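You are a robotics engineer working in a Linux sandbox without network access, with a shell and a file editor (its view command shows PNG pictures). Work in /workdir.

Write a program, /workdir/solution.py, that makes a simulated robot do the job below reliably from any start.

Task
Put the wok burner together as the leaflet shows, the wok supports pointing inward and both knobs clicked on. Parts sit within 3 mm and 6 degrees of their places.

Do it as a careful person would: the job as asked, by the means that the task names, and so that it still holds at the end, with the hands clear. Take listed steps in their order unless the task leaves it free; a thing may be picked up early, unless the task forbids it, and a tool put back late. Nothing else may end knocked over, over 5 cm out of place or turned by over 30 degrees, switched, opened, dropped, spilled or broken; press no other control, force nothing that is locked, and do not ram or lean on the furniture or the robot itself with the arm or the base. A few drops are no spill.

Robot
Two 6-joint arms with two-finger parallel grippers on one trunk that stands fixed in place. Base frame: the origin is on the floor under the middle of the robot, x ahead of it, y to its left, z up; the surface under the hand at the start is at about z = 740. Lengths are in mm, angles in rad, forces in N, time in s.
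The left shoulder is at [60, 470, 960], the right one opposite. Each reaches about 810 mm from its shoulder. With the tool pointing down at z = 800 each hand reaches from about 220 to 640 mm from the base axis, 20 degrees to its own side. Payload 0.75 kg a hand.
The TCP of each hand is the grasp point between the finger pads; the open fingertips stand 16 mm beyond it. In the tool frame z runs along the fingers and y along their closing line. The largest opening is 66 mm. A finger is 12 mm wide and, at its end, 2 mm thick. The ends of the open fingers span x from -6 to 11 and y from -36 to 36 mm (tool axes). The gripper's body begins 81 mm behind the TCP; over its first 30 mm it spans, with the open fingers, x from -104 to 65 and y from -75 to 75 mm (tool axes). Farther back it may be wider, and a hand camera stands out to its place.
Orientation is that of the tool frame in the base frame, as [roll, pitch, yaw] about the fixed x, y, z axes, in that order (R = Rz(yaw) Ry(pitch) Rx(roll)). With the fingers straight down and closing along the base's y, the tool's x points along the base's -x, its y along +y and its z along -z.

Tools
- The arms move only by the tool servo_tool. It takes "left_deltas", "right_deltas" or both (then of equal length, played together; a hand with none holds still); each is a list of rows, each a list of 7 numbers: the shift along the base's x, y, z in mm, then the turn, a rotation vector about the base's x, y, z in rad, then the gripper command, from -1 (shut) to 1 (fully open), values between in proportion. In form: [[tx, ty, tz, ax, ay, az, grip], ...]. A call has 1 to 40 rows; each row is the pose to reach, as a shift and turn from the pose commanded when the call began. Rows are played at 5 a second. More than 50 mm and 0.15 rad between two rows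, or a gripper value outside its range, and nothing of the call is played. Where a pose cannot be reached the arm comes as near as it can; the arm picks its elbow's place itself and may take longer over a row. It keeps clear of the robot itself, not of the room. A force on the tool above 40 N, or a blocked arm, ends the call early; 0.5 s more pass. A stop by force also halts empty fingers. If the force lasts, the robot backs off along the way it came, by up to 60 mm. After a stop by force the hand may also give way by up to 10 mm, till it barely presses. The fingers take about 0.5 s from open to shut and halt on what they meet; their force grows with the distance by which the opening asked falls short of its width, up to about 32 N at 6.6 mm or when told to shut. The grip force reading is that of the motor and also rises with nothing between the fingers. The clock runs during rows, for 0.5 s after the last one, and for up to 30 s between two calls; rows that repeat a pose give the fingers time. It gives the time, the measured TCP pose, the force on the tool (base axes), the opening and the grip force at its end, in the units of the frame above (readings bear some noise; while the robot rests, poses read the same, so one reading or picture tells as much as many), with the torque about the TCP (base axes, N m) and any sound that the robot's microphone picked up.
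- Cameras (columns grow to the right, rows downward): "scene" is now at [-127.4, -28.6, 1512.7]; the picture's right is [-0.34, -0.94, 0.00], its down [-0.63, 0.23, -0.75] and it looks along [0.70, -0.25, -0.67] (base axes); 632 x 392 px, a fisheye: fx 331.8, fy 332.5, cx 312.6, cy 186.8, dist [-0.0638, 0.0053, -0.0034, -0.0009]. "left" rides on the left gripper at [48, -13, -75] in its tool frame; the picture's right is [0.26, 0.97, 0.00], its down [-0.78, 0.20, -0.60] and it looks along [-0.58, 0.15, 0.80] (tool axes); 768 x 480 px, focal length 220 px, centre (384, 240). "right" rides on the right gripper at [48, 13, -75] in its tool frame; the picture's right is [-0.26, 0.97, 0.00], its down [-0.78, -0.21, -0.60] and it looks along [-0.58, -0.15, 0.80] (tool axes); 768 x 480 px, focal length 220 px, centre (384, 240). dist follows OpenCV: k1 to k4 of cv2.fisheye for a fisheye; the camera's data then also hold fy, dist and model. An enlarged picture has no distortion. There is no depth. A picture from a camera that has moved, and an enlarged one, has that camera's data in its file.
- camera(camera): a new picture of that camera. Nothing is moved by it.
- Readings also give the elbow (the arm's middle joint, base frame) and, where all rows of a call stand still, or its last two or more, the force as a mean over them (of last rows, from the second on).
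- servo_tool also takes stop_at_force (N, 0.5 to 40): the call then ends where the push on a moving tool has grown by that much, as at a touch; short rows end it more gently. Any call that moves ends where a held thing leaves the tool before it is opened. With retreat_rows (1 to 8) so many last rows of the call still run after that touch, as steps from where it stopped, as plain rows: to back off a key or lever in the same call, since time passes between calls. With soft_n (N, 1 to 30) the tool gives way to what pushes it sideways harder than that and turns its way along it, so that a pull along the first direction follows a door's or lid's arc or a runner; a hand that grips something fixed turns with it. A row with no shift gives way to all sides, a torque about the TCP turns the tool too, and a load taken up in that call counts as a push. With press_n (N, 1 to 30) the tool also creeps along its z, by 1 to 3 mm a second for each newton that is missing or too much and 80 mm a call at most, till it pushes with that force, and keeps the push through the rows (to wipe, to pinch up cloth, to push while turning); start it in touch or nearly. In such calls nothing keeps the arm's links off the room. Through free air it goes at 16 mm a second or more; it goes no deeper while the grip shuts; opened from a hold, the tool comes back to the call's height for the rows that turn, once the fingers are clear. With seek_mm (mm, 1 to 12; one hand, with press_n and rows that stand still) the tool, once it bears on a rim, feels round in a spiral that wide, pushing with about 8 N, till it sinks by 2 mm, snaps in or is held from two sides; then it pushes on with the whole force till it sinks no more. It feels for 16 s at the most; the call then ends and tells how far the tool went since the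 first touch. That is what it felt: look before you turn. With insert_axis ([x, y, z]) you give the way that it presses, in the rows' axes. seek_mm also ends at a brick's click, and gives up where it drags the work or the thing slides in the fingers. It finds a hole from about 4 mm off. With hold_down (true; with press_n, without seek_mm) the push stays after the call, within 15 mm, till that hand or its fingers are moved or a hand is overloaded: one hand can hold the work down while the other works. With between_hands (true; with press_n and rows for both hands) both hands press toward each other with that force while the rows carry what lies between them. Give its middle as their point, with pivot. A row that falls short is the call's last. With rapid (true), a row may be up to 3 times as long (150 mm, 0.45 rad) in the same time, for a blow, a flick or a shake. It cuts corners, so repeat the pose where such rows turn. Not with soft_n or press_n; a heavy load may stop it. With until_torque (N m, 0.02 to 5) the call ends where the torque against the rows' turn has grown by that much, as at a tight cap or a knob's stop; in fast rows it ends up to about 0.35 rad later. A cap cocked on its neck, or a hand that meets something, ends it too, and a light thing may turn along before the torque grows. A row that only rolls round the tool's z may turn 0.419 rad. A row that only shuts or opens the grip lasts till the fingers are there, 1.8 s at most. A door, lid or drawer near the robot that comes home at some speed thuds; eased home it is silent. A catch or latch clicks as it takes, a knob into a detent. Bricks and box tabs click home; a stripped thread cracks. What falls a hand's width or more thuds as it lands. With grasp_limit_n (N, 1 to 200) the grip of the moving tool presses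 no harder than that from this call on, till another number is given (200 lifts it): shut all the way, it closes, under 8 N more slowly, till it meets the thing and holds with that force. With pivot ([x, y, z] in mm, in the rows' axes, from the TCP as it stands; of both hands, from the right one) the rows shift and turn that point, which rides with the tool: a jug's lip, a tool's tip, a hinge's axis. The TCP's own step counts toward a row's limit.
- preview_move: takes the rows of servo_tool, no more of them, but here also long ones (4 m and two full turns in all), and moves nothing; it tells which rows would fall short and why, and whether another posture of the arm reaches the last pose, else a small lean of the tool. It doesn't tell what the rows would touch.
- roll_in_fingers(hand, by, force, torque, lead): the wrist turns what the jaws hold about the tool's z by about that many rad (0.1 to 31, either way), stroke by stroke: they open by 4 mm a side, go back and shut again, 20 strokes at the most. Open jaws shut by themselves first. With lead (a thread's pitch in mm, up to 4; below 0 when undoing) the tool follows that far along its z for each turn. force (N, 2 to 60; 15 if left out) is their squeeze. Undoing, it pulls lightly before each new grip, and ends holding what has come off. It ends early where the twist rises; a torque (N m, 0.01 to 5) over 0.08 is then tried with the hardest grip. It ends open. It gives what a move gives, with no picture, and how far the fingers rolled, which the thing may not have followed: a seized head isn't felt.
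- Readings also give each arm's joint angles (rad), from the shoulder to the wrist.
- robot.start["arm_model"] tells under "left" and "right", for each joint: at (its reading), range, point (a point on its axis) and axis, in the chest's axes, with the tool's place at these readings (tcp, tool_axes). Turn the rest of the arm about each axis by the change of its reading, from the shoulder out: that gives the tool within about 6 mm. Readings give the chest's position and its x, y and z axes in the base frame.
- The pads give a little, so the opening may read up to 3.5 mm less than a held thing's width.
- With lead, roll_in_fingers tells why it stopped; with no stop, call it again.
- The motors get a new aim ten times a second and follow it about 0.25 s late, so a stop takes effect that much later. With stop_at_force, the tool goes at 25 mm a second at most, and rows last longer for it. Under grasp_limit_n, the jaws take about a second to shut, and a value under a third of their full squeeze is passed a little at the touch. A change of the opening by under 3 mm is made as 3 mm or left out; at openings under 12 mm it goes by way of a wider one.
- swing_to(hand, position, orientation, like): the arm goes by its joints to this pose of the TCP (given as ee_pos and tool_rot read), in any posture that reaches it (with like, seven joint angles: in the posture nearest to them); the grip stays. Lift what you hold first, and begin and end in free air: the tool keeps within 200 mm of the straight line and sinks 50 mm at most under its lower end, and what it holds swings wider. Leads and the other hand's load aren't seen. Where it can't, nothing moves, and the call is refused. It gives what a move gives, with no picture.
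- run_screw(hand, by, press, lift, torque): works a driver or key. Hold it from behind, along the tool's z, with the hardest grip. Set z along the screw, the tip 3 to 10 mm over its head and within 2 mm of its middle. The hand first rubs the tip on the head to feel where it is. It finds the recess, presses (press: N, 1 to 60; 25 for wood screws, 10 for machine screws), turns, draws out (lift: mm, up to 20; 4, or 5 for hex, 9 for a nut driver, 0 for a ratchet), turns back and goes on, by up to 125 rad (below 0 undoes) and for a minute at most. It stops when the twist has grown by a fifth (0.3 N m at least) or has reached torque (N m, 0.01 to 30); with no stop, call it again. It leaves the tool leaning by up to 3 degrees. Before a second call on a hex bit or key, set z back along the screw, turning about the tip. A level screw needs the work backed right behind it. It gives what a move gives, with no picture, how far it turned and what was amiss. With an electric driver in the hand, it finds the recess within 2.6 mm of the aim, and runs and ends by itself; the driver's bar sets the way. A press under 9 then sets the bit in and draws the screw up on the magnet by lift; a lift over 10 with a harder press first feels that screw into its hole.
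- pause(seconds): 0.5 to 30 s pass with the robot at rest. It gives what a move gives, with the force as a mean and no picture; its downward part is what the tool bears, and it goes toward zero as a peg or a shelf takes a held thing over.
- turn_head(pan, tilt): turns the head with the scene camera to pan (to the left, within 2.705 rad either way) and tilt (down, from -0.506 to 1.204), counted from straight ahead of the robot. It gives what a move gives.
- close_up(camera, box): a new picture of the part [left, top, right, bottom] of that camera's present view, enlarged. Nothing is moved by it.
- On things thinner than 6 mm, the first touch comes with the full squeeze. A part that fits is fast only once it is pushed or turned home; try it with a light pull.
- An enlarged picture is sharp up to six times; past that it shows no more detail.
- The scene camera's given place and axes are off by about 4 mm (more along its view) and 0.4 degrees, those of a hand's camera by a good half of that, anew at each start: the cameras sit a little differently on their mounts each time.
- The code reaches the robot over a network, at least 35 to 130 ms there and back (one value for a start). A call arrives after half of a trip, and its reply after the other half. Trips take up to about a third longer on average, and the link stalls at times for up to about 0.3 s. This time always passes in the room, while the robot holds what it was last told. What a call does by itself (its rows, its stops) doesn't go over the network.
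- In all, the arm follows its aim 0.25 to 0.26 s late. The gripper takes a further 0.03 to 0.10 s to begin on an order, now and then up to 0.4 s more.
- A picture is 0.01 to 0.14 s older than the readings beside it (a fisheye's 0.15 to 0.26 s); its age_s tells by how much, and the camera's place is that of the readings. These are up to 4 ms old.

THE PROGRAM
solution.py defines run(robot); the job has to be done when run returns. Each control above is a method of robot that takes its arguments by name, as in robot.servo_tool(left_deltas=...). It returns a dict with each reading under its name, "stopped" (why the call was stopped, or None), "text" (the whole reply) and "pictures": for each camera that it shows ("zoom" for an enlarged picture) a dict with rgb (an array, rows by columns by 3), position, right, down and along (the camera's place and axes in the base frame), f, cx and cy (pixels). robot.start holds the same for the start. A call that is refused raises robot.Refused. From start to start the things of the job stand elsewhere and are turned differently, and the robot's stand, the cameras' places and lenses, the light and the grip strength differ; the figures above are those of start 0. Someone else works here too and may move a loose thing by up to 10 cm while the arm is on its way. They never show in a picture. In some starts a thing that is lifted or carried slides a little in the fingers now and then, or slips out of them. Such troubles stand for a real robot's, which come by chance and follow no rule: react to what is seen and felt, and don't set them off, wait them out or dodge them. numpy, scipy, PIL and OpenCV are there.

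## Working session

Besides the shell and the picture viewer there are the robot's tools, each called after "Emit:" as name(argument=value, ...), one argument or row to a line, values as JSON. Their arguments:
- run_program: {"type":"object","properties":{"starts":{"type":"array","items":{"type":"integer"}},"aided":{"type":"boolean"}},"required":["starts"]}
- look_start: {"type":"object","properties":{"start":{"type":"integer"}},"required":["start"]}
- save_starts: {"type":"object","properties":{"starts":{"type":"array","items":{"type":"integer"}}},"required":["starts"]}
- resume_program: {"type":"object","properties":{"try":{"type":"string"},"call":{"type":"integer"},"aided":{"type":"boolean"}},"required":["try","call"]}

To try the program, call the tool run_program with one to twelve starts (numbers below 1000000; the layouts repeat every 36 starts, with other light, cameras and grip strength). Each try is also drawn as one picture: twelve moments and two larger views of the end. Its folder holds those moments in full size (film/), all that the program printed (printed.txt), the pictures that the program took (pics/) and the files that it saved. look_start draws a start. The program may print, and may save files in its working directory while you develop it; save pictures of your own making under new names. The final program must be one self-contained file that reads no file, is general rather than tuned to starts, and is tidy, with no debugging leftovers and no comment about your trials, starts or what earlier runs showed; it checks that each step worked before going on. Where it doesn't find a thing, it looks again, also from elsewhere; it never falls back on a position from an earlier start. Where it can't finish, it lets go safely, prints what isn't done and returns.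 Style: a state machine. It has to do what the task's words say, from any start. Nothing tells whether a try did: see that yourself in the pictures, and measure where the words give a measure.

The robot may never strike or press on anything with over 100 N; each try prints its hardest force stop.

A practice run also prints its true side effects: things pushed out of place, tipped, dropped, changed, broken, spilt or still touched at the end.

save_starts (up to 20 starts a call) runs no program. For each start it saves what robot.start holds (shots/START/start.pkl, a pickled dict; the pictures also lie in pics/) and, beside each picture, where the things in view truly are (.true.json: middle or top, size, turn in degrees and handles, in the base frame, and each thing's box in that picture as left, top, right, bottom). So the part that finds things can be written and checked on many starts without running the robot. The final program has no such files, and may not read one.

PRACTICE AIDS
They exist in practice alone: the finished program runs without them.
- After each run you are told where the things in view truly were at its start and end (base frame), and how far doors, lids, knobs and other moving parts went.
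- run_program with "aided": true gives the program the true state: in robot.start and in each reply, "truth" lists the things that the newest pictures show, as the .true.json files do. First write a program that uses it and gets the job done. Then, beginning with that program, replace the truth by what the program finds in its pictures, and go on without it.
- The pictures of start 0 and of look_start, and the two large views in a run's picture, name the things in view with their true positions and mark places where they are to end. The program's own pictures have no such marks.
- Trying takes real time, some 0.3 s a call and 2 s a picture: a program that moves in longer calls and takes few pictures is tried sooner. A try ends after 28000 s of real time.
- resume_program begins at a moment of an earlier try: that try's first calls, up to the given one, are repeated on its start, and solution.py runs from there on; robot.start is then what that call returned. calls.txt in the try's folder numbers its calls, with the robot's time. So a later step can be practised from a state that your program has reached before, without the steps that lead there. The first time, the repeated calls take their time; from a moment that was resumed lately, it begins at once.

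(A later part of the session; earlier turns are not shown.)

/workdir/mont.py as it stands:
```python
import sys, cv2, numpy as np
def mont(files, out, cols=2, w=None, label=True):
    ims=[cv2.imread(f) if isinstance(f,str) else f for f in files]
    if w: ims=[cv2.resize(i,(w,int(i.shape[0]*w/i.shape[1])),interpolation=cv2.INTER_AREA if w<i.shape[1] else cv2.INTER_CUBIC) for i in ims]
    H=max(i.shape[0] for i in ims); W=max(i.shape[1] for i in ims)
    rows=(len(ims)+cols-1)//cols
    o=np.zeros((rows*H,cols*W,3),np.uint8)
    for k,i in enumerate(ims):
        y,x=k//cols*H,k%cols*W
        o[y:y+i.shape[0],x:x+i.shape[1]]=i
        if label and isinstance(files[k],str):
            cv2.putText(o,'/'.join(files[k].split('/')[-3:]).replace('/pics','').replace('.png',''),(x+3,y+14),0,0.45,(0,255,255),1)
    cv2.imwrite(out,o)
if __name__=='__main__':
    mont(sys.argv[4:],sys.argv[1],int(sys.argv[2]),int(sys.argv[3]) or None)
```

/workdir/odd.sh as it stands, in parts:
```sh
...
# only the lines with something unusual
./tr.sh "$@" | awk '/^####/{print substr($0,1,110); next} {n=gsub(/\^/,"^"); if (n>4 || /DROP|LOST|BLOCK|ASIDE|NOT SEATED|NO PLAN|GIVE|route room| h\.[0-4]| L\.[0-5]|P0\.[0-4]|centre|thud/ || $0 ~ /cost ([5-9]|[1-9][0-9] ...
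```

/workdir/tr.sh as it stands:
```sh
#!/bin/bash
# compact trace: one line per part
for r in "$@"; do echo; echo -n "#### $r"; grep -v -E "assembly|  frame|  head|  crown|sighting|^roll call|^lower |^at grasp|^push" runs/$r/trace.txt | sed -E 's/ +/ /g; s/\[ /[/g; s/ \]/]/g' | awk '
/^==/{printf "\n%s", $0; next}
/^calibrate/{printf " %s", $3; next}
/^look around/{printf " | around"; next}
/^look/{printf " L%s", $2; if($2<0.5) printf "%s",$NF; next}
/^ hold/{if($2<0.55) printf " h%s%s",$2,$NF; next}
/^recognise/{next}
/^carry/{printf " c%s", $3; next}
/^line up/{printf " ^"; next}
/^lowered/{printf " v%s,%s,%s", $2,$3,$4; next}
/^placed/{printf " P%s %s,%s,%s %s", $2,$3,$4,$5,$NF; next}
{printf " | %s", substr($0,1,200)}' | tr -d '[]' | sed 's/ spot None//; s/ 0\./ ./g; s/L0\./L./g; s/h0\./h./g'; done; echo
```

Emit:
run_program(
  starts=[36,38,39,40,41,42,43,44,46,47,49,50],
)

```text
start 36: the program ran to its end; ended at 487 s after 279 calls; force stops 0; side effects: none; picture: runs/029_start36/film.png
truly, at the start (base frame, mm): enamel drip pan middle [580.0, -329.0, 749.0], turned -90.0 degrees; burner head middle [332.0, 133.0, 767.0], turned 15.0 degrees; small flame cap middle [426.0, -544.0, 752.0], turned -106.0 degrees; small flame cap middle [303.0, -437.0, 752.0], turned 82.0 degrees; small flame cap middle [429.0, -325.0, 752.0], turned 56.0 degrees; small flame cap middle [345.0, -287.0, 752.0], turned 47.0 degrees; small flame cap middle [285.0, 10.0, 752.0], turned 23.0 degrees; small flame cap middle [582.0, -549.0, 752.0], turned -107.0 degrees; large flame cap middle [302.0, -364.0, 752.0], turned -17.0 degrees; wind ring middle [512.0, 157.0, 770.0], turned 174.0 degrees; wok support middle [483.0, -468.0, 757.0], turned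 119.0 degrees; wok support middle [713.0, -383.0, 757.0], turned -79.0 degrees; wok support middle [700.0, 264.0, 757.0], turned -141.0 degrees; wok support middle [393.0, 357.0, 757.0], turned 103.0 degrees; red valve knob middle [358.0, 268.0, 751.0], turned -78.0 degrees; black valve knob middle [302.0, 342.0, 751.0], turned -90.0 degrees
truly, at the end (base frame, mm): enamel drip pan middle [456.0, -94.0, 773.0], turned -63.0 degrees; burner head middle [457.0, -95.0, 794.0], turned -30.0 degrees; small flame cap middle [426.0, -544.0, 752.0], turned -106.0 degrees; small flame cap middle [303.0, -437.0, 752.0], turned 82.0 degrees; small flame cap middle [496.0, -72.0, 818.0], turned 150.0 degrees; small flame cap middle [345.0, -287.0, 752.0], turned 47.0 degrees; small flame cap middle [417.0, -72.0, 818.0], turned -38.0 degrees; small flame cap middle [582.0, -549.0, 752.0], turned -107.0 degrees; large flame cap middle [457.0, -95.0, 818.0], turned 68.0 degrees; wind ring middle [512.0, 157.0, 770.0], turned 174.0 degrees; wok support middle [483.0, -468.0, 757.0], turned 119.0 degrees; wok support middle [713.0, -383.0, 757.0], turned -79.0 degrees; wok support middle [700.0, 264.0, 757.0], turned -141.0 degrees; wok support middle [393.0, 357.0, 757.0], turned 103.0 degrees; red valve knob middle [358.0, 268.0, 751.0], turned -78.0 degrees; black valve knob middle [302.0, 342.0, 751.0], turned -90.0 degrees
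not done: 4 x small cap
not done: 1 x wind ring
not done: 4 x wok support
not done: 1 x red knob
not done: 1 x black knob

start 38: the program ran to its end; ended at 834 s after 555 calls; force stops 0; side effects: none; picture: runs/029_start38/film.png
truly, at the start (base frame, mm): enamel drip pan middle [479.0, -377.0, 749.0], turned -108.0 degrees; burner head middle [263.0, 99.0, 767.0], turned -85.0 degrees; small flame cap middle [579.0, -103.0, 752.0], turned 74.0 degrees; small flame cap middle [314.0, -305.0, 752.0], turned 140.0 degrees; small flame cap middle [216.0, -284.0, 752.0], turned 172.0 degrees; small flame cap middle [237.0, -543.0, 752.0], turned 177.0 degrees; small flame cap middle [298.0, -510.0, 752.0], turned 93.0 degrees; small flame cap middle [619.0, -454.0, 752.0], turned -169.0 degrees; large flame cap middle [288.0, -443.0, 752.0], turned 179.0 degrees; wind ring middle [441.0, 76.0, 770.0], turned -83.0 degrees; wok support middle [420.0, -549.0, 757.0], turned -108.0 degrees; wok support middle [345.0, -537.0, 757.0], turned -95.0 degrees; wok support middle [552.0, 251.0, 757.0], turned 12.0 degrees; wok support middle [351.0, 333.0, 757.0], turned 163.0 degrees; red valve knob middle [354.0, 265.0, 751.0], turned -7.0 degrees; black valve knob middle [259.0, 194.0, 751.0], turned -77.0 degrees
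truly, at the end (base frame, mm): enamel drip pan middle [407.0, -145.0, 773.0], turned -67.0 degrees; burner head middle [406.0, -144.0, 794.0], turned -149.0 degrees; small flame cap middle [367.0, -168.0, 819.0], turned 103.0 degrees; small flame cap middle [366.0, -122.0, 819.0], turned 107.0 degrees; small flame cap middle [405.0, -99.0, 818.0], turned 59.0 degrees; small flame cap middle [407.0, -191.0, 818.0], turned -132.0 degrees; small flame cap middle [445.0, -121.0, 818.0], turned 179.0 degrees; small flame cap middle [446.0, -166.0, 818.0], turned 162.0 degrees; large flame cap middle [406.0, -145.0, 818.0], turned -145.0 degrees; wind ring middle [407.0, -143.0, 794.0], turned -167.0 degrees; wok support middle [334.0, -72.0, 827.0], turned 135.0 degrees; wok support middle [479.0, -72.0, 827.0], turned 45.0 degrees; wok support middle [479.0, -218.0, 827.0], turned -45.0 degrees; wok support middle [334.0, -218.0, 827.0], turned -135.0 degrees; red valve knob middle [282.0, -111.0, 782.0], turned -92.0 degrees; black valve knob middle [282.0, -179.0, 782.0], turned -161.0 degrees

start 39: the program ran to its end; ended at 756 s after 531 calls; force stops 0; side effects: none; picture: runs/029_start39/film.png
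truly, at the start (base frame, mm): enamel drip pan middle [619.0, -253.0, 749.0], turned -83.0 degrees; burner head middle [412.0, 225.0, 767.0], turned -101.0 degrees; small flame cap middle [465.0, -354.0, 752.0], turned -138.0 degrees; small flame cap middle [488.0, -523.0, 752.0], turned 156.0 degrees; small flame cap middle [436.0, -254.0, 752.0], turned -112.0 degrees; small flame cap middle [365.0, -191.0, 752.0], turned -2.0 degrees; small flame cap middle [392.0, -374.0, 752.0], turned 18.0 degrees; small flame cap middle [317.0, -48.0, 752.0], turned -55.0 degrees; large flame cap middle [416.0, -488.0, 752.0], turned 150.0 degrees; wind ring middle [593.0, 213.0, 770.0], turned -102.0 degrees; wok support middle [552.0, -435.0, 757.0], turned -94.0 degrees; wok support middle [665.0, -409.0, 757.0], turned 20.0 degrees; wok support middle [395.0, 380.0, 757.0], turned -133.0 degrees; wok support middle [488.0, 381.0, 757.0], turned 107.0 degrees; red valve knob middle [388.0, 102.0, 751.0], turned -8.0 degrees; black valve knob middle [647.0, 406.0, 751.0], turned -121.0 degrees
truly, at the end (base frame, mm): enamel drip pan middle [506.0, -45.0, 773.0], turned -72.0 degrees; burner head middle [506.0, -44.0, 794.0], turned -150.0 degrees; small flame cap middle [466.0, -21.0, 818.0], turned -82.0 degrees; small flame cap middle [505.0, 1.0, 818.0], turned -68.0 degrees; small flame cap middle [546.0, -21.0, 818.0], turned -21.0 degrees; small flame cap middle [506.0, -91.0, 818.0], turned 69.0 degrees; small flame cap middle [467.0, -67.0, 818.0], turned 129.0 degrees; small flame cap middle [546.0, -68.0, 818.0], turned -60.0 degrees; large flame cap middle [506.0, -44.0, 818.0], turned -84.0 degrees; wind ring middle [506.0, -45.0, 794.0], turned -65.0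 degrees; wok support middle [433.0, -118.0, 827.0], turned -135.0 degrees; wok support middle [579.0, -117.0, 827.0], turned -45.0 degrees; wok support middle [579.0, 28.0, 827.0], turned 44.0 degrees; wok support middle [433.0, 28.0, 827.0], turned 135.0 degrees; red valve knob middle [382.0, -11.0, 782.0], turned 7.0 degrees; black valve knob middle [382.0, -79.0, 782.0], turned -146.0 degrees

start 40: the program ran to its end; ended at 788 s after 586 calls; force stops 0; side effects: none; picture: runs/029_start40/film.png
truly, at the start (base frame, mm): enamel drip pan middle [576.0, -464.0, 749.0], turned 2.0 degrees; burner head middle [264.0, 171.0, 767.0], turned 126.0 degrees; small flame cap middle [384.0, -299.0, 752.0], turned 114.0 degrees; small flame cap middle [293.0, -449.0, 752.0], turned -141.0 degrees; small flame cap middle [304.0, -217.0, 752.0], turned 56.0 degrees; small flame cap middle [229.0, 29.0, 752.0], turned 155.0 degrees; small flame cap middle [392.0, -218.0, 752.0], turned -38.0 degrees; small flame cap middle [495.0, -259.0, 752.0], turned 5.0 degrees; large flame cap middle [268.0, -366.0, 752.0], turned -13.0 degrees; wind ring middle [449.0, 198.0, 770.0], turned -92.0 degrees; wok support middle [412.0, -515.0, 757.0], turned 7.0 degrees; wok support middle [388.0, -421.0, 757.0], turned -59.0 degrees; wok support middle [589.0, 354.0, 757.0], turned -72.0 degrees; wok support middle [392.0, 413.0, 757.0], turned -50.0 degrees; red valve knob middle [260.0, 318.0, 751.0], turned 30.0 degrees; black valve knob middle [624.0, 216.0, 751.0], turned -1.0 degrees
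truly, at the end (base frame, mm): enamel drip pan middle [407.0, -45.0, 773.0], turned 42.0 degrees; burner head middle [406.0, -46.0, 794.0], turned -149.0 degrees; small flame cap middle [405.0, 0.0, 818.0], turned 63.0 degrees; small flame cap middle [367.0, -69.0, 819.0], turned -75.0 degrees; small flame cap middle [447.0, -68.0, 818.0], turned 117.0 degrees; small flame cap middle [407.0, -92.0, 818.0], turned 61.0 degrees; small flame cap middle [445.0, -22.0, 818.0], turned -76.0 degrees; small flame cap middle [366.0, -23.0, 819.0], turned -25.0 degrees; large flame cap middle [407.0, -46.0, 818.0], turned 94.0 degrees; wind ring middle [406.0, -45.0, 794.0], turned -127.0 degrees; wok support middle [479.0, -117.0, 827.0], turned -45.0 degrees; wok support middle [333.0, -118.0, 827.0], turned -135.0 degrees; wok support middle [479.0, 27.0, 827.0], turned 45.0 degrees; wok support middle [333.0, 28.0, 827.0], turned 135.0 degrees; red valve knob middle [282.0, -11.0, 782.0], turned 46.0 degrees; black valve knob middle [282.0, -79.0, 782.0], turned -112.0 degrees

start 41: the program ran to its end; ended at 942 s after 682 calls; force stops 0; side effects: none; picture: runs/029_start41/film.png
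truly, at the start (base frame, mm): enamel drip pan middle [479.0, -324.0, 749.0], turned -86.0 degrees; burner head middle [279.0, 147.0, 767.0], turned 88.0 degrees; small flame cap middle [240.0, -362.0, 752.0], turned 67.0 degrees; small flame cap middle [310.0, -479.0, 752.0], turned -134.0 degrees; small flame cap middle [282.0, -277.0, 752.0], turned -28.0 degrees; small flame cap middle [325.0, 49.0, 752.0], turned 47.0 degrees; small flame cap middle [512.0, -550.0, 752.0], turned -145.0 degrees; small flame cap middle [218.0, -174.0, 752.0], turned -127.0 degrees; large flame cap middle [387.0, -501.0, 752.0], turned -157.0 degrees; wind ring middle [496.0, 127.0, 770.0], turned -99.0 degrees; wok support middle [345.0, -398.0, 757.0], turned -79.0 degrees; wok support middle [586.0, -485.0, 757.0], turned -79.0 degrees; wok support middle [668.0, 195.0, 757.0], turned 178.0 degrees; wok support middle [479.0, 289.0, 757.0], turned 2.0 degrees; red valve knob middle [513.0, 363.0, 751.0], turned 25.0 degrees; black valve knob middle [359.0, 250.0, 751.0], turned -174.0 degrees
truly, at the end (base frame, mm): enamel drip pan middle [406.0, -94.0, 773.0], turned -72.0 degrees; burner head middle [406.0, -95.0, 794.0], turned 30.0 degrees; small flame cap middle [366.0, -119.0, 818.0], turned 97.0 degrees; small flame cap middle [446.0, -118.0, 818.0], turned -20.0 degrees; small flame cap middle [366.0, -73.0, 818.0], turned -72.0 degrees; small flame cap middle [445.0, -72.0, 818.0], turned 33.0 degrees; small flame cap middle [406.0, -50.0, 818.0], turned -7.0 degrees; small flame cap middle [406.0, -141.0, 818.0], turned 122.0 degrees; large flame cap middle [406.0, -96.0, 818.0], turned -101.0 degrees; wind ring middle [406.0, -96.0, 794.0], turned -64.0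 degrees; wok support middle [479.0, -168.0, 827.0], turned -45.0 degrees; wok support middle [334.0, -168.0, 827.0], turned -135.0 degrees; wok support middle [334.0, -22.0, 827.0], turned 135.0 degrees; wok support middle [479.0, -22.0, 827.0], turned 45.0 degrees; red valve knob middle [282.0, -61.0, 782.0], turned -9.0 degrees; black valve knob middle [282.0, -129.0, 782.0], turned 82.0 degrees

start 42: the program ran to its end; ended at 638 s after 386 calls; force stops 0; side effects: none; picture: runs/029_start42/film.png
truly, at the start (base frame, mm): enamel drip pan middle [537.0, -312.0, 749.0], turned -169.0 degrees; burner head middle [322.0, 97.0, 767.0], turned -83.0 degrees; small flame cap middle [379.0, -319.0, 752.0], turned 99.0 degrees; small flame cap middle [509.0, -467.0, 752.0], turned -130.0 degrees; small flame cap middle [502.0, -567.0, 752.0], turned 12.0 degrees; small flame cap middle [305.0, -428.0, 752.0], turned 110.0 degrees; small flame cap middle [621.0, -143.0, 752.0], turned 2.0 degrees; small flame cap middle [336.0, -251.0, 752.0], turned -132.0 degrees; large flame cap middle [368.0, -381.0, 752.0], turned 14.0 degrees; wind ring middle [556.0, 118.0, 770.0], turned -91.0 degrees; wok support middle [717.0, -549.0, 757.0], turned 105.0 degrees; wok support middle [600.0, -502.0, 757.0], turned 10.0 degrees; wok support middle [651.0, 309.0, 757.0], turned 173.0 degrees; wok support middle [282.0, 294.0, 757.0], turned 58.0 degrees; red valve knob middle [430.0, 131.0, 751.0], turned -64.0 degrees; black valve knob middle [387.0, 297.0, 751.0], turned 170.0 degrees
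truly, at the end (base frame, mm): enamel drip pan middle [456.0, -94.0, 773.0], turned -154.0 degrees; burner head middle [456.0, -95.0, 794.0], turned -31.0 degrees; small flame cap middle [417.0, -72.0, 819.0], turned 75.0 degrees; small flame cap middle [496.0, -74.0, 818.0], turned -137.0 degrees; small flame cap middle [457.0, -50.0, 818.0], turned 130.0 degrees; small flame cap middle [455.0, -141.0, 818.0], turned 150.0 degrees; small flame cap middle [596.0, -160.0, 752.0], turned -17.0 degrees; small flame cap middle [495.0, -119.0, 818.0], turned -137.0 degrees; large flame cap middle [456.0, -96.0, 818.0], turned 38.0 degrees; wind ring middle [556.0, 118.0, 770.0], turned -91.0 degrees; wok support middle [717.0, -549.0, 757.0], turned 105.0 degrees; wok support middle [600.0, -502.0, 757.0], turned 10.0 degrees; wok support middle [651.0, 309.0, 757.0], turned 173.0 degrees; wok support middle [282.0, 294.0, 757.0], turned 58.0 degrees; red valve knob middle [430.0, 131.0, 751.0], turned -64.0 degrees; black valve knob middle [387.0, 297.0, 751.0], turned 170.0 degrees
not done: 1 x small cap
not done: 1 x wind ring
not done: 4 x wok support
not done: 1 x red knob
not done: 1 x black knob

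start 43: the program ran to its end; ended at 785 s after 556 calls; force stops 0; side effects: none; picture: runs/029_start43/film.png
truly, at the start (base frame, mm): enamel drip pan middle [513.0, -298.0, 749.0], turned -93.0 degrees; burner head middle [331.0, 190.0, 767.0], turned -95.0 degrees; small flame cap middle [394.0, -539.0, 752.0], turned 45.0 degrees; small flame cap middle [290.0, -301.0, 752.0], turned 27.0 degrees; small flame cap middle [404.0, -476.0, 752.0], turned -40.0 degrees; small flame cap middle [384.0, -305.0, 752.0], turned -171.0 degrees; small flame cap middle [268.0, -185.0, 752.0], turned 123.0 degrees; small flame cap middle [286.0, -376.0, 752.0], turned 180.0 degrees; large flame cap middle [760.0, -344.0, 752.0], turned -114.0 degrees; wind ring middle [532.0, 151.0, 770.0], turned 91.0 degrees; wok support middle [490.0, -557.0, 757.0], turned 147.0 degrees; wok support middle [655.0, -564.0, 757.0], turned 106.0 degrees; wok support middle [698.0, 220.0, 757.0], turned -165.0 degrees; wok support middle [503.0, 363.0, 757.0], turned -128.0 degrees; red valve knob middle [316.0, 321.0, 751.0], turned 28.0 degrees; black valve knob middle [374.0, 401.0, 751.0], turned 139.0 degrees
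truly, at the end (base frame, mm): enamel drip pan middle [456.0, -94.0, 773.0], turned -46.0 degrees; burner head middle [455.0, -95.0, 794.0], turned -150.0 degrees; small flame cap middle [415.0, -72.0, 818.0], turned 55.0 degrees; small flame cap middle [456.0, -141.0, 818.0], turned 43.0 degrees; small flame cap middle [495.0, -117.0, 818.0], turned -10.0 degrees; small flame cap middle [495.0, -72.0, 818.0], turned 154.0 degrees; small flame cap middle [455.0, -49.0, 818.0], turned 34.0 degrees; small flame cap middle [416.0, -118.0, 818.0], turned -159.0 degrees; large flame cap middle [455.0, -95.0, 818.0], turned -176.0 degrees; wind ring middle [456.0, -94.0, 794.0], turned 11.0 degrees; wok support middle [528.0, -167.0, 827.0], turned -45.0 degrees; wok support middle [383.0, -167.0, 827.0], turned -135.0 degrees; wok support middle [529.0, -22.0, 827.0], turned 45.0 degrees; wok support middle [383.0, -22.0, 827.0], turned 135.0 degrees; red valve knob middle [332.0, -61.0, 782.0], turned 129.0 degrees; black valve knob middle [332.0, -129.0, 782.0], turned -176.0 degrees

start 44: the program ran to its end; ended at 730 s after 553 calls; force stops 0; side effects: none; picture: runs/029_start44/film.png
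truly, at the start (base frame, mm): enamel drip pan middle [529.0, -209.0, 749.0], turned -96.0 degrees; burner head middle [379.0, 257.0, 767.0], turned -179.0 degrees; small flame cap middle [280.0, -1.0, 752.0], turned -118.0 degrees; small flame cap middle [401.0, -245.0, 752.0], turned 106.0 degrees; small flame cap middle [351.0, -216.0, 752.0], turned -139.0 degrees; small flame cap middle [339.0, -146.0, 752.0], turned -152.0 degrees; small flame cap middle [377.0, -447.0, 752.0], turned 77.0 degrees; small flame cap middle [659.0, -472.0, 752.0], turned -54.0 degrees; large flame cap middle [482.0, -389.0, 752.0], turned 179.0 degrees; wind ring middle [574.0, 335.0, 770.0], turned 178.0 degrees; wok support middle [362.0, -310.0, 757.0], turned -153.0 degrees; wok support middle [603.0, -340.0, 757.0], turned -23.0 degrees; wok support middle [398.0, 452.0, 757.0], turned -141.0 degrees; wok support middle [653.0, 489.0, 757.0], turned -26.0 degrees; red valve knob middle [340.0, 366.0, 751.0], turned 84.0 degrees; black valve knob middle [425.0, 369.0, 751.0], turned -114.0 degrees
truly, at the end (base frame, mm): enamel drip pan middle [457.0, 6.0, 773.0], turned -72.0 degrees; burner head middle [456.0, 5.0, 794.0], turned -150.0 degrees; small flame cap middle [497.0, 28.0, 818.0], turned -52.0 degrees; small flame cap middle [417.0, 28.0, 819.0], turned 153.0 degrees; small flame cap middle [456.0, -41.0, 818.0], turned -45.0 degrees; small flame cap middle [457.0, 51.0, 818.0], turned -67.0 degrees; small flame cap middle [417.0, -18.0, 819.0], turned -127.0 degrees; small flame cap middle [496.0, -18.0, 818.0], turned 61.0 degrees; large flame cap middle [457.0, 5.0, 818.0], turned -76.0 degrees; wind ring middle [456.0, 4.0, 794.0], turned 133.0 degrees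; wok support middle [384.0, -67.0, 827.0], turned -135.0 degrees; wok support middle [529.0, -68.0, 827.0], turned -45.0 degrees; wok support middle [383.0, 78.0, 827.0], turned 135.0 degrees; wok support middle [529.0, 77.0, 827.0], turned 45.0 degrees; red valve knob middle [332.0, 39.0, 782.0], turned 78.0 degrees; black valve knob middle [332.0, -29.0, 782.0], turned -125.0 degrees
truly, parts that move: lid side flap turns from 101 (shut) to 0 (open) degrees: -0 at the start, -0 to -0 on the way, -0 at the end

start 46: the program ran to its end; ended at 831 s after 565 calls; force stops 0; side effects: none; picture: runs/029_start46/film.png
truly, at the start (base frame, mm): enamel drip pan middle [529.0, -313.0, 749.0], turned -88.0 degrees; burner head middle [355.0, 107.0, 767.0], turned -90.0 degrees; small flame cap middle [352.0, -262.0, 752.0], turned 95.0 degrees; small flame cap middle [386.0, -313.0, 752.0], turned -81.0 degrees; small flame cap middle [557.0, -495.0, 752.0], turned -24.0 degrees; small flame cap middle [342.0, -441.0, 752.0], turned 99.0 degrees; small flame cap middle [263.0, -297.0, 752.0], turned -62.0 degrees; large flame cap middle [714.0, -442.0, 752.0], turned -151.0 degrees; wind ring middle [541.0, 119.0, 770.0], turned -91.0 degrees; wok support middle [442.0, -490.0, 757.0], turned -56.0 degrees; wok support middle [544.0, -557.0, 757.0], turned -7.0 degrees; wok support middle [545.0, 401.0, 757.0], turned 23.0 degrees; wok support middle [487.0, 291.0, 757.0], turned -7.0 degrees; red valve knob middle [386.0, 329.0, 751.0], turned -113.0 degrees; black valve knob middle [265.0, 15.0, 751.0], turned -92.0 degrees; burner frame middle [440.0, -95.0, 785.0], turned -90.0 degrees
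truly, at the end (base frame, mm): enamel drip pan middle [456.0, -94.0, 773.0], turned -79.0 degrees; burner head middle [456.0, -95.0, 794.0], turned -91.0 degrees; small flame cap middle [456.0, -50.0, 818.0], turned 35.0 degrees; small flame cap middle [416.0, -72.0, 818.0], turned 12.0 degrees; small flame cap middle [495.0, -119.0, 818.0], turned -35.0 degrees; small flame cap middle [454.0, -141.0, 818.0], turned 148.0 degrees; small flame cap middle [416.0, -117.0, 818.0], turned -28.0 degrees; small flame cap middle [496.0, -73.0, 818.0], turned 173.0 degrees; large flame cap middle [455.0, -96.0, 818.0], turned -87.0 degrees; wind ring middle [456.0, -95.0, 794.0], turned -67.0 degrees; wok support middle [529.0, -22.0, 827.0], turned 45.0 degrees; wok support middle [529.0, -168.0, 827.0], turned -45.0 degrees; wok support middle [383.0, -23.0, 827.0], turned 135.0 degrees; wok support middle [383.0, -167.0, 827.0], turned -135.0 degrees; red valve knob middle [332.0, -61.0, 782.0], turned -54.0 degrees; black valve knob middle [332.0, -129.0, 782.0], turned 146.0 degrees
truly, parts that move: lid side flap turns from 101 (shut) to 0 (open) degrees: -0 at the start, -0 to -0 on the way, -0 at the end

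start 47: the program ran to its end; ended at 799 s after 561 calls; force stops 0; side effects: none; picture: runs/029_start47/film.png
truly, at the start (base frame, mm): enamel drip pan middle [586.0, -250.0, 749.0], turned -93.0 degrees; burner head middle [441.0, 148.0, 767.0], turned -163.0 degrees; small flame cap middle [334.0, -158.0, 752.0], turned -115.0 degrees; small flame cap middle [550.0, -397.0, 752.0], turned 81.0 degrees; small flame cap middle [608.0, -492.0, 752.0], turned 5.0 degrees; small flame cap middle [458.0, -332.0, 752.0], turned 160.0 degrees; small flame cap middle [319.0, -84.0, 752.0], turned -33.0 degrees; small flame cap middle [604.0, -394.0, 752.0], turned -99.0 degrees; large flame cap middle [337.0, -417.0, 752.0], turned -17.0 degrees; wind ring middle [701.0, 339.0, 770.0], turned -56.0 degrees; wok support middle [354.0, -248.0, 757.0], turned 106.0 degrees; wok support middle [370.0, -520.0, 757.0], turned -132.0 degrees; wok support middle [467.0, 436.0, 757.0], turned -110.0 degrees; wok support middle [496.0, 322.0, 757.0], turned 117.0 degrees; red valve knob middle [376.0, 251.0, 751.0], turned 80.0 degrees; black valve knob middle [333.0, 134.0, 751.0], turned -33.0 degrees
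truly, at the end (base frame, mm): enamel drip pan middle [507.0, -45.0, 773.0], turned -75.0 degrees; burner head middle [506.0, -45.0, 794.0], turned 151.0 degrees; small flame cap middle [467.0, -69.0, 818.0], turned -115.0 degrees; small flame cap middle [465.0, -23.0, 818.0], turned 122.0 degrees; small flame cap middle [545.0, -21.0, 818.0], turned 98.0 degrees; small flame cap middle [507.0, -91.0, 818.0], turned -119.0 degrees; small flame cap middle [504.0, 1.0, 818.0], turned -1.0 degrees; small flame cap middle [546.0, -67.0, 818.0], turned -1.0 degrees; large flame cap middle [506.0, -45.0, 818.0], turned 124.0 degrees; wind ring middle [506.0, -45.0, 794.0], turned -95.0 degrees; wok support middle [578.0, -118.0, 827.0], turned -45.0 degrees; wok support middle [433.0, -118.0, 827.0], turned -135.0 degrees; wok support middle [579.0, 28.0, 827.0], turned 45.0 degrees; wok support middle [433.0, 28.0, 827.0], turned 135.0 degrees; red valve knob middle [382.0, -11.0, 782.0], turned 160.0 degrees; black valve knob middle [382.0, -79.0, 782.0], turned 27.0 degrees

start 49: the program ran to its end; ended at 854 s after 591 calls; force stops 0; side effects: none; picture: runs/029_start49/film.png
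truly, at the start (base frame, mm): enamel drip pan middle [641.0, -319.0, 749.0], turned -104.0 degrees; burner head middle [480.0, 120.0, 767.0], turned -81.0 degrees; small flame cap middle [496.0, -307.0, 752.0], turned 115.0 degrees; small flame cap middle [422.0, -411.0, 752.0], turned 37.0 degrees; small flame cap middle [482.0, -550.0, 752.0], turned -163.0 degrees; small flame cap middle [530.0, -455.0, 752.0], turned -141.0 degrees; small flame cap middle [406.0, -339.0, 752.0], turned -67.0 degrees; small flame cap middle [389.0, -530.0, 752.0], turned 156.0 degrees; large flame cap middle [417.0, -273.0, 752.0], turned 90.0 degrees; wind ring middle [649.0, 122.0, 770.0], turned -176.0 degrees; wok support middle [606.0, -496.0, 757.0], turned -26.0 degrees; wok support middle [735.0, -556.0, 757.0], turned 88.0 degrees; wok support middle [452.0, 356.0, 757.0], turned -111.0 degrees; wok support middle [367.0, 114.0, 757.0], turned 96.0 degrees; red valve knob middle [590.0, 363.0, 751.0], turned -31.0 degrees; black valve knob middle [475.0, 235.0, 751.0], turned -102.0 degrees
truly, at the end (base frame, mm): enamel drip pan middle [556.0, -94.0, 773.0], turned -68.0 degrees; burner head middle [556.0, -95.0, 794.0], turned -151.0 degrees; small flame cap middle [596.0, -73.0, 818.0], turned 55.0 degrees; small flame cap middle [555.0, -140.0, 818.0], turned -4.0 degrees; small flame cap middle [595.0, -119.0, 818.0], turned -169.0 degrees; small flame cap middle [556.0, -49.0, 818.0], turned -137.0 degrees; small flame cap middle [516.0, -71.0, 818.0], turned -140.0 degrees; small flame cap middle [515.0, -117.0, 818.0], turned 119.0 degrees; large flame cap middle [556.0, -94.0, 818.0], turned 34.0 degrees; wind ring middle [556.0, -94.0, 794.0], turned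 146.0 degrees; wok support middle [629.0, -167.0, 827.0], turned -47.0 degrees; wok support middle [484.0, -168.0, 827.0], turned -136.0 degrees; wok support middle [629.0, -22.0, 827.0], turned 45.0 degrees; wok support middle [483.0, -23.0, 827.0], turned 135.0 degrees; red valve knob middle [432.0, -61.0, 782.0], turned -51.0 degrees; black valve knob middle [432.0, -129.0, 782.0], turned -47.0 degrees

start 50: the program ran to its end; ended at 910 s after 443 calls; force stops 0; side effects: none; picture: runs/029_start50/film.png
truly, at the start (base frame, mm): enamel drip pan middle [347.0, -259.0, 749.0], turned -99.0 degrees; burner head middle [314.0, 213.0, 767.0], turned -82.0 degrees; small flame cap middle [233.0, -111.0, 752.0], turned 168.0 degrees; small flame cap middle [232.0, -512.0, 752.0], turned 66.0 degrees; small flame cap middle [223.0, -181.0, 752.0], turned -80.0 degrees; small flame cap middle [451.0, -510.0, 752.0], turned -158.0 degrees; small flame cap middle [242.0, -454.0, 752.0], turned -64.0 degrees; large flame cap middle [340.0, -515.0, 752.0], turned -121.0 degrees; wind ring middle [501.0, 231.0, 770.0], turned -4.0 degrees; wok support middle [549.0, -421.0, 757.0], turned -20.0 degrees; wok support middle [261.0, -404.0, 757.0], turned -179.0 degrees; wok support middle [499.0, 395.0, 757.0], turned -66.0 degrees; wok support middle [258.0, 324.0, 757.0], turned -17.0 degrees; red valve knob middle [346.0, 321.0, 751.0], turned -20.0 degrees; black valve knob middle [321.0, 390.0, 751.0], turned -104.0 degrees; burner frame middle [390.0, -45.0, 785.0], turned -90.0 degrees
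truly, at the end (base frame, mm): enamel drip pan middle [406.0, -45.0, 773.0], turned -114.0 degrees; burner head middle [406.0, -46.0, 794.0], turned -30.0 degrees; small flame cap middle [367.0, -23.0, 818.0], turned 42.0 degrees; small flame cap middle [446.0, -23.0, 818.0], turned 48.0 degrees; small flame cap middle [366.0, -68.0, 818.0], turned 56.0 degrees; small flame cap middle [406.0, 0.0, 818.0], turned 164.0 degrees; small flame cap middle [446.0, -69.0, 818.0], turned 31.0 degrees; small flame cap middle [406.0, -92.0, 818.0], turned 60.0 degrees; large flame cap middle [406.0, -46.0, 818.0], turned 46.0 degrees; wind ring middle [406.0, -44.0, 794.0], turned -46.0 degrees; wok support middle [549.0, -421.0, 757.0], turned -20.0 degrees; wok support middle [261.0, -404.0, 757.0], turned -179.0 degrees; wok support middle [499.0, 395.0, 757.0], turned -66.0 degrees; wok support middle [258.0, 324.0, 757.0], turned -17.0 degrees; red valve knob middle [346.0, 321.0, 751.0], turned -20.0 degrees; black valve knob middle [321.0, 390.0, 751.0], turned -104.0 degrees
truly, parts that move: lid side flap turns from 101 (shut) to 0 (open) degrees: -0 at the start, -0 to -0 on the way, -0 at the end
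not done: 4 x wok support
not done: 1 x red knob
not done: 1 x black knob
```

```bash
cd /workdir; for s in 36 42 50; do ./tr.sh 029_start$s | sed -E 's/ \|  searched [.0-9]+ [.0-9]+//g; s/( \| around)+/ | around+/g' | cut -c1-700; done
```

```text
#### 029_start36 | frame .91 454.8 -99.2 -0.06 | leaflet .53 265.7 16.5 -2.84 #1 .86 .89 .89 .86
== drip pan right 582.5 -335.2 seat 0 lean 23.16 cost .13 L.62 L.68 c0.07 ^ ^ v1.1,0.9,-0.1 P0.93 1.,0.7,0. #16
== burner head left 331.9 129.7 seat None spot 315. 41. lean 10.00 cost 3.88 L.91 L.93 | set down 2.1 -0.3 -0.4
== burner head right 315. 41. seat 0 lean 15.00 cost .95 L.89 L.89 c0.00 ^ ^ v0.7,0.3,0.4 P0.93 .6,0.3,0.4 #28
== large cap right 303.4 -370.3 seat 0 lean 5.00 cost .53 L.80 L.75 c0.16 ^ ^ ^ v-0.2,-0.4,0.1 P0.78 -0.3,-0.4,0. #37
== small cap right 285.6 5.8 seat 3 lean 5.00 cost .28 L.82 L.83 c0.10 ^ ^ ^ v-0.2,0.4,0.3 P0.74 .,0.4,0.2 #46
== small cap right 430.7 -331.5 seat 1 lean 10.00 cost .34 L.85 L.81 c0.10 ^ ^ v0.5,-0.1,-0. | true up 1.77 1.74 | true up 1.74 .54 P0.72 .2,0.3,0.1 #56
== small cap right 585.1 -557.7 seat 2 lean 15.00 cost .56 L.00#57 | LOST
== small cap right 584.7 -557.7 seat 2 lean 15.00 cost .56 L.00#61 | LOST
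== small cap right 584.8 -557.8 seat 2 lean 15.00 cost .56 L.00#65 | LOST
== small cap right 584.8 -557.8 seat 2 lean 15.00 cost .56 L.00#69 | LOST
== small cap right 584.8 -557.8 seat 2 lean 15.00 cost .56 L.00#73 | LOST
== small cap right 584.8 -557.8 seat 2 lean 15.00 cost .56 L.00#77 | LOST
== small cap right 584.8 -557.8 seat 2 lean 15.00 cost .56 L.00#81 | LOST
== small cap right 584.8 -557.8 seat 2 lean 15.00 cost .56 L.00#85 | LOST
== small cap right 584.7 -557.8 seat 2 lean 15.00 cost .56 L.00#89 | LOST
== small cap right 584.8 -557.8 seat 2 lean 15.00 cost .56 L.00#93 | LOST
== small cap right 584.8 -557.8 seat 2 lean 15.00 cost .56 L.00#97 | LOST
== small cap right 584.8 -557.8 seat 2 lean 15.00 cost .56 L.00#101 | LOST
== small cap right 584.8 -557.8 seat 2 lean 15.00 cost .56 L.00#105 | LOST

#### 029_start42 | frame .91 457.2 -94.5 .11 | leaflet .46 228.6 -72.7 2.74 #1 .71 .82 .88 .87
== drip pan right 540.3 -311.8 seat 0 lean 21.56 cost .14 L.91 L.96 c0.05 ^ ^ v0.4,0.1,0.5 P0.90 .7,0.8,0.2 #16
== burner head right 323.7 97.2 seat 0 lean 35.00 cost 4.37 L.86 L.94 c0.44 ^ ^ ^ v-0.1,-0.5,1.1 P0.90 -0.2,-0.6,0.3 #25
== large cap right 370.7 -381.4 seat 0 lean .00 cost .30 L.78 L.79 c0.00 ^ ^ v0.5,0.,0.1 P0.77 .4,0.,0.1 #33
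== small cap right 512.5 -467. seat 5 lean 15.00 cost .25 L.88 L.81 c0.50 ^ ^ v0.,0.1,-0. P0.73 .,-0.,0.1 #41
== small cap right 506. -567.7 seat 0 lean 15.00 cost .67 L.88 L.83 c0.51 ^ ^ v0.5,-0.5,0.1 P0.76 .,0.,-0.1 #49
== small cap right 382. -318.8 seat 1 lean .00 cost .66 L.78 L.79 c0.09 ^ ^ v0.4,0.1,0.3 P0.69 .4,0.1,0.2 #57
== small cap right 338.5 -251.5 seat 4 lean 10.00 cost .63 L.89 L.83 c0.25 ^ ^ v-0.4,0.1,0.3 P0.74 -0.4,0.3,0.2 #65
== small cap right 307.6 -428.2 seat 3 lean 5.00 cost .52 L.76 L.76 c0.00 h.48#70 ^ h.48#71 ^ v0.2,0.3,0.3 P0.69 .2,0.4,0.2 #73
== small cap right 623.1 -142.4 seat 2 lean 20.00 cost 4.26 L.88 L.82 | DROP OUT gap .00 | LOST
== small cap right 598.4 -159.3 seat 2 lean 20.00 cost 2.68 L.89 L.00#80 | LOST
== small cap right 598.4 -159.3 seat 2 lean 20.00 cost 2.68 L.86 L.00#85 | LOST
== small cap right 598.4 -159.3 seat 2 lean 20.00 cost 2.68 L.88 L.00#90 | LOST
== small cap right 598.4 -159.3 seat 2 lean 20.00 cost 2.68 L.88 L.00#95 | LOST
== small cap right 598.3 -159.3 seat 2 lean 20.00 cost 2.68 L.90 L.00#100 | LOST
== small cap right 598.4 -159.3 seat 2 lean 20.00 cost 2.68 L.89 L.00#105 | LOST
== small cap right 598.4 -159.3 seat 2 lean 20.00 cost 2.68 L.91 L.00#110 | LOST
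== small cap right 598.3 -159.3 seat 2 lean 20.00 cost 2.68 L.87 L.00#115 | LOST
== small cap right 598.3 -159.3 seat 2 lean 20.00 cost 2.68 L.88 L.00#120 | LOST
== small cap right 598.4 -159.3 seat 2 lean 20.00 cost 2.68 L.88 L.00#125 | LOST
== small cap right 598.4 -159.3 seat 2 lean 20.00 cost 2.68 L.89 L.00#130 | LOST
== small cap right 598.4 -159.3 seat 2 lean 20.00 cost 2.68 L.88 L.00#135 | LOST

#### 029_start50 | frame .89 408.4 -34.4 .20 | leaflet .39 212.5 -106.2 3.52 #1 .79 .92 .85 .72
== drip pan right 352. -248.7 seat 0 lean 21.56 cost .24 L.87 L.88 c0.06 ^ ^ v0.,-0.5,0.5 P0.90 .1,-0.4,0.3 #16
== burner head left 318.2 225.1 seat 0 lean 25.00 cost 2.06 L.00#17 | LOST
== burner head left 263.1 228. seat 0 lean 25.00 cost 2.21 L.87 L.87 c0.01 ^ ^ v-0.4,-0.6,0.5 P0.95 .,-0.5,0.4 #28
== large cap right 344.8 -505.1 seat 0 lean 15.00 cost .71 L.86 L.81 c0.00 ^ ^ v0.3,0.4,1.1 P0.83 .,-0.3,0.1 #36
== small cap right 456.2 -499.7 seat 4 lean 15.00 cost .63 L.90 L.83 c0.24 ^ ^ v-0.1,-0.2,0.5 | true up 1.89 .78 P0.66 -0.6,0.1,0.5 #45
== small cap right 237.2 -100.7 seat 5 lean 15.00 cost 1.45 L.89 L.82 c0.00 ^ ^ v-0.1,-0.3,-0.1 P0.73 -0.2,-0.1,0.1 #53
== small cap right 227.2 -171.5 seat 0 lean 15.00 cost 1.52 L.86 L.82 c0.00 ^ ^ v0.3,-0.2,1.8 P0.79 .3,0.1,0.1 #61
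== small cap right 222.5 -249. seat 1 lean 15.00 cost 1.84 L.86 L.78 c0.19 h.51#66 ^ ^ v-0.1,-0.3,0.6 P0.70 -0.4,0.3,0.1 #69
== small cap right 246. -444.2 seat 3 lean 20.00 cost 4.12 L.73 L.96 c0.17 ^ ^ v0.2,-1.8,-0.5 | true up 2.05 1.37 P1.00 -0.2,0.2,0.3 #78
== small cap right 235.8 -502.4 seat 2 lean 20.00 cost 7.78 L.74 L.91 h.54#81 c0.63 h.39#83 ^ h.53#84 ^ h.53#85 v1.4,0.8,7.9 P0.98 -0.2,-0.2,0. #86
== wind ring left 505.4 243.6 seat 0 lean 10.00 cost .02 L.84 L.86 c0.01 ^ ^ ^ v1.,1.5,-1.2 | centre .9 2.2 -0.8 -0.00 | centre .3 1.9 -0.4 -0.00 | centre .4 1.9 -0.5 .00 | centre .4 1.9 -0.4 .00 P0.89 -0.5,0.6,0.4 #99
== wok support left 284.9 329.4 seat 0 lean 20.00 cost 2.19 L.00#100 | LOST
== wok support left 285.2 329.7 seat 0 lean 20.00 cost 2.19 L.00#104 | LOST
== wok support left 285.2 329.7 seat 0 lean 20.00 cost 2.19 L.00#108 | LOST
== wok support left 285.2 329.7 seat 0 lean 20.00 cost 2.19 L.00#112 | LOST
== wok support left 285.2 329.7 seat 0 lean 20.00 cost 2.19 L.00#116 | LOST
== wok support left 285.2 329.7 seat 0 lean 20.00 cost 2.19 L.00#120 | LOST
== wok support left 285.2 329.7 seat 0 lean 20.00 cost 2.19 L.00#124 | LOST
== wok support left 285.2 329.7 seat 0 lean 20.00 cost 2.19 L.00#128 | LOST
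== wok support left 285.2 329.7 seat 0 lean 20.00 cost 2.19 L.00#132 | LOST
== wok support left 285.2 329.7 seat 0 lean 20.00 cost 2.19 L.00#136 | LOST
== wok support left 285.2 329.7 seat 0 lean 20.00 cost 2.19 L.00#140 | LOST
== wok support left 285.2 329.7 seat 0 lean 20.00 cost 2.19 L.00#144 | LOST
== wok support left 285.2 329.7 seat 0 lean 20.00 cost 2.19 L.00#148 | LOST
```

```bash
cd /workdir && python3 mont.py v/a.png 2 760 runs/029_start36/v/057_*.jpg runs/029_start36/v/061_*.jpg runs/029_start42/v/079_*.jpg runs/029_start42/v/080_*.jpg runs/029_start42/v/075_*.jpg runs/029_start50/v/100_*.jpg runs/029_start50/v/074_*.jpg runs/029_start50/v/078_*.jpg; grep -B4 -A1 "#57$" runs/029_start36/trace.txt;  grep -B5 -A1 "#80$" runs/029_start42/trace.txt; grep -B5 -A5 "#75$" runs/029_start42/trace.txt; grep -B4 -A1 "#100$" runs/029_start50/trace.txt
```

```text
roll call [51.9 57.4 64.8 86.2 85.1 86.  81.6 79.8 49.2 76.2 57.7 94.4]
== small cap right [ 585.1 -557.7] seat 2 spot None lean 15.00 cost 0.56
recognise 0.83 0.83 [0. 0. 1.] 0.00
  searched 0.40 0.39
look 0.00 [0. 0. 0.] [-0.9  0.  45.3] [-17.5 -34.5  55.5  49.9 -30.   24.2] #57
LOST
  sighting small cap 0.93 [ 598.4 -159.3  752.5] [0. 0. 1.] True #78
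== small cap right [ 598.4 -159.3] seat 2 spot None lean 20.00 cost 2.68
recognise 0.89 0.89 [0. 0. 1.] 0.00
look 0.89 [-1.  -0.8  0. ] [ 1.3  1.4 46.2] [-13.3  -1.2   0.3  40.5   2.1 -14.8] #79
  searched 0.00 0.00
look 0.00 [0. 0. 0.] [-0.2  1.1 22.5] [-13.3  -1.2   0.3  40.5   2.1 -14.8] #80
LOST
placed 0.69 [0.2 0.4 0.2] [ 0.1  0.3 -0. ] #73
roll call [51.5 54.3 52.6 73.4 49.9 61.8 35.9 93.  78.7]
== small cap right [ 623.1 -142.4] seat 2 spot None lean 20.00 cost 4.26
recognise 0.89 0.89 [0. 0. 1.] 0.00
look 0.88 [-0.7 -0.9  0. ] [ 1.1  0.9 44. ] [-13.4  -2.3   2.   40.7   3.  -14.8] #74
look 0.82 [-0.1 -0.   0. ] [ 0.5  0.  22.7] [-13.5  -1.2   0.6  41.    2.4 -14.6] #75
at grasp [ -9.6  -0.7 -10.6]
DROP OUT gap 0.00
LOST
  sighting wind ring 0.26 [ 694.2 -282.2  770. ] [0. 0. 1.] True
  sighting wok support 0.97 [ 628.3 -498.1  757. ] [0. 0. 1.] True
roll call [36.5 65.6 39.2 44.8 44.8 54.5 95.3]
== wok support left [284.9 329.4] seat 0 spot None lean 20.00 cost 2.19
recognise 0.85 0.85 [0. 0. 1.] 0.12
  searched 0.14 0.22
look 0.00 [0. 0. 0.] [ 4.3 -1.  44.8] [ 45.3 -49.9  66.6 -60.8  43.4  68.6] #100
LOST
```

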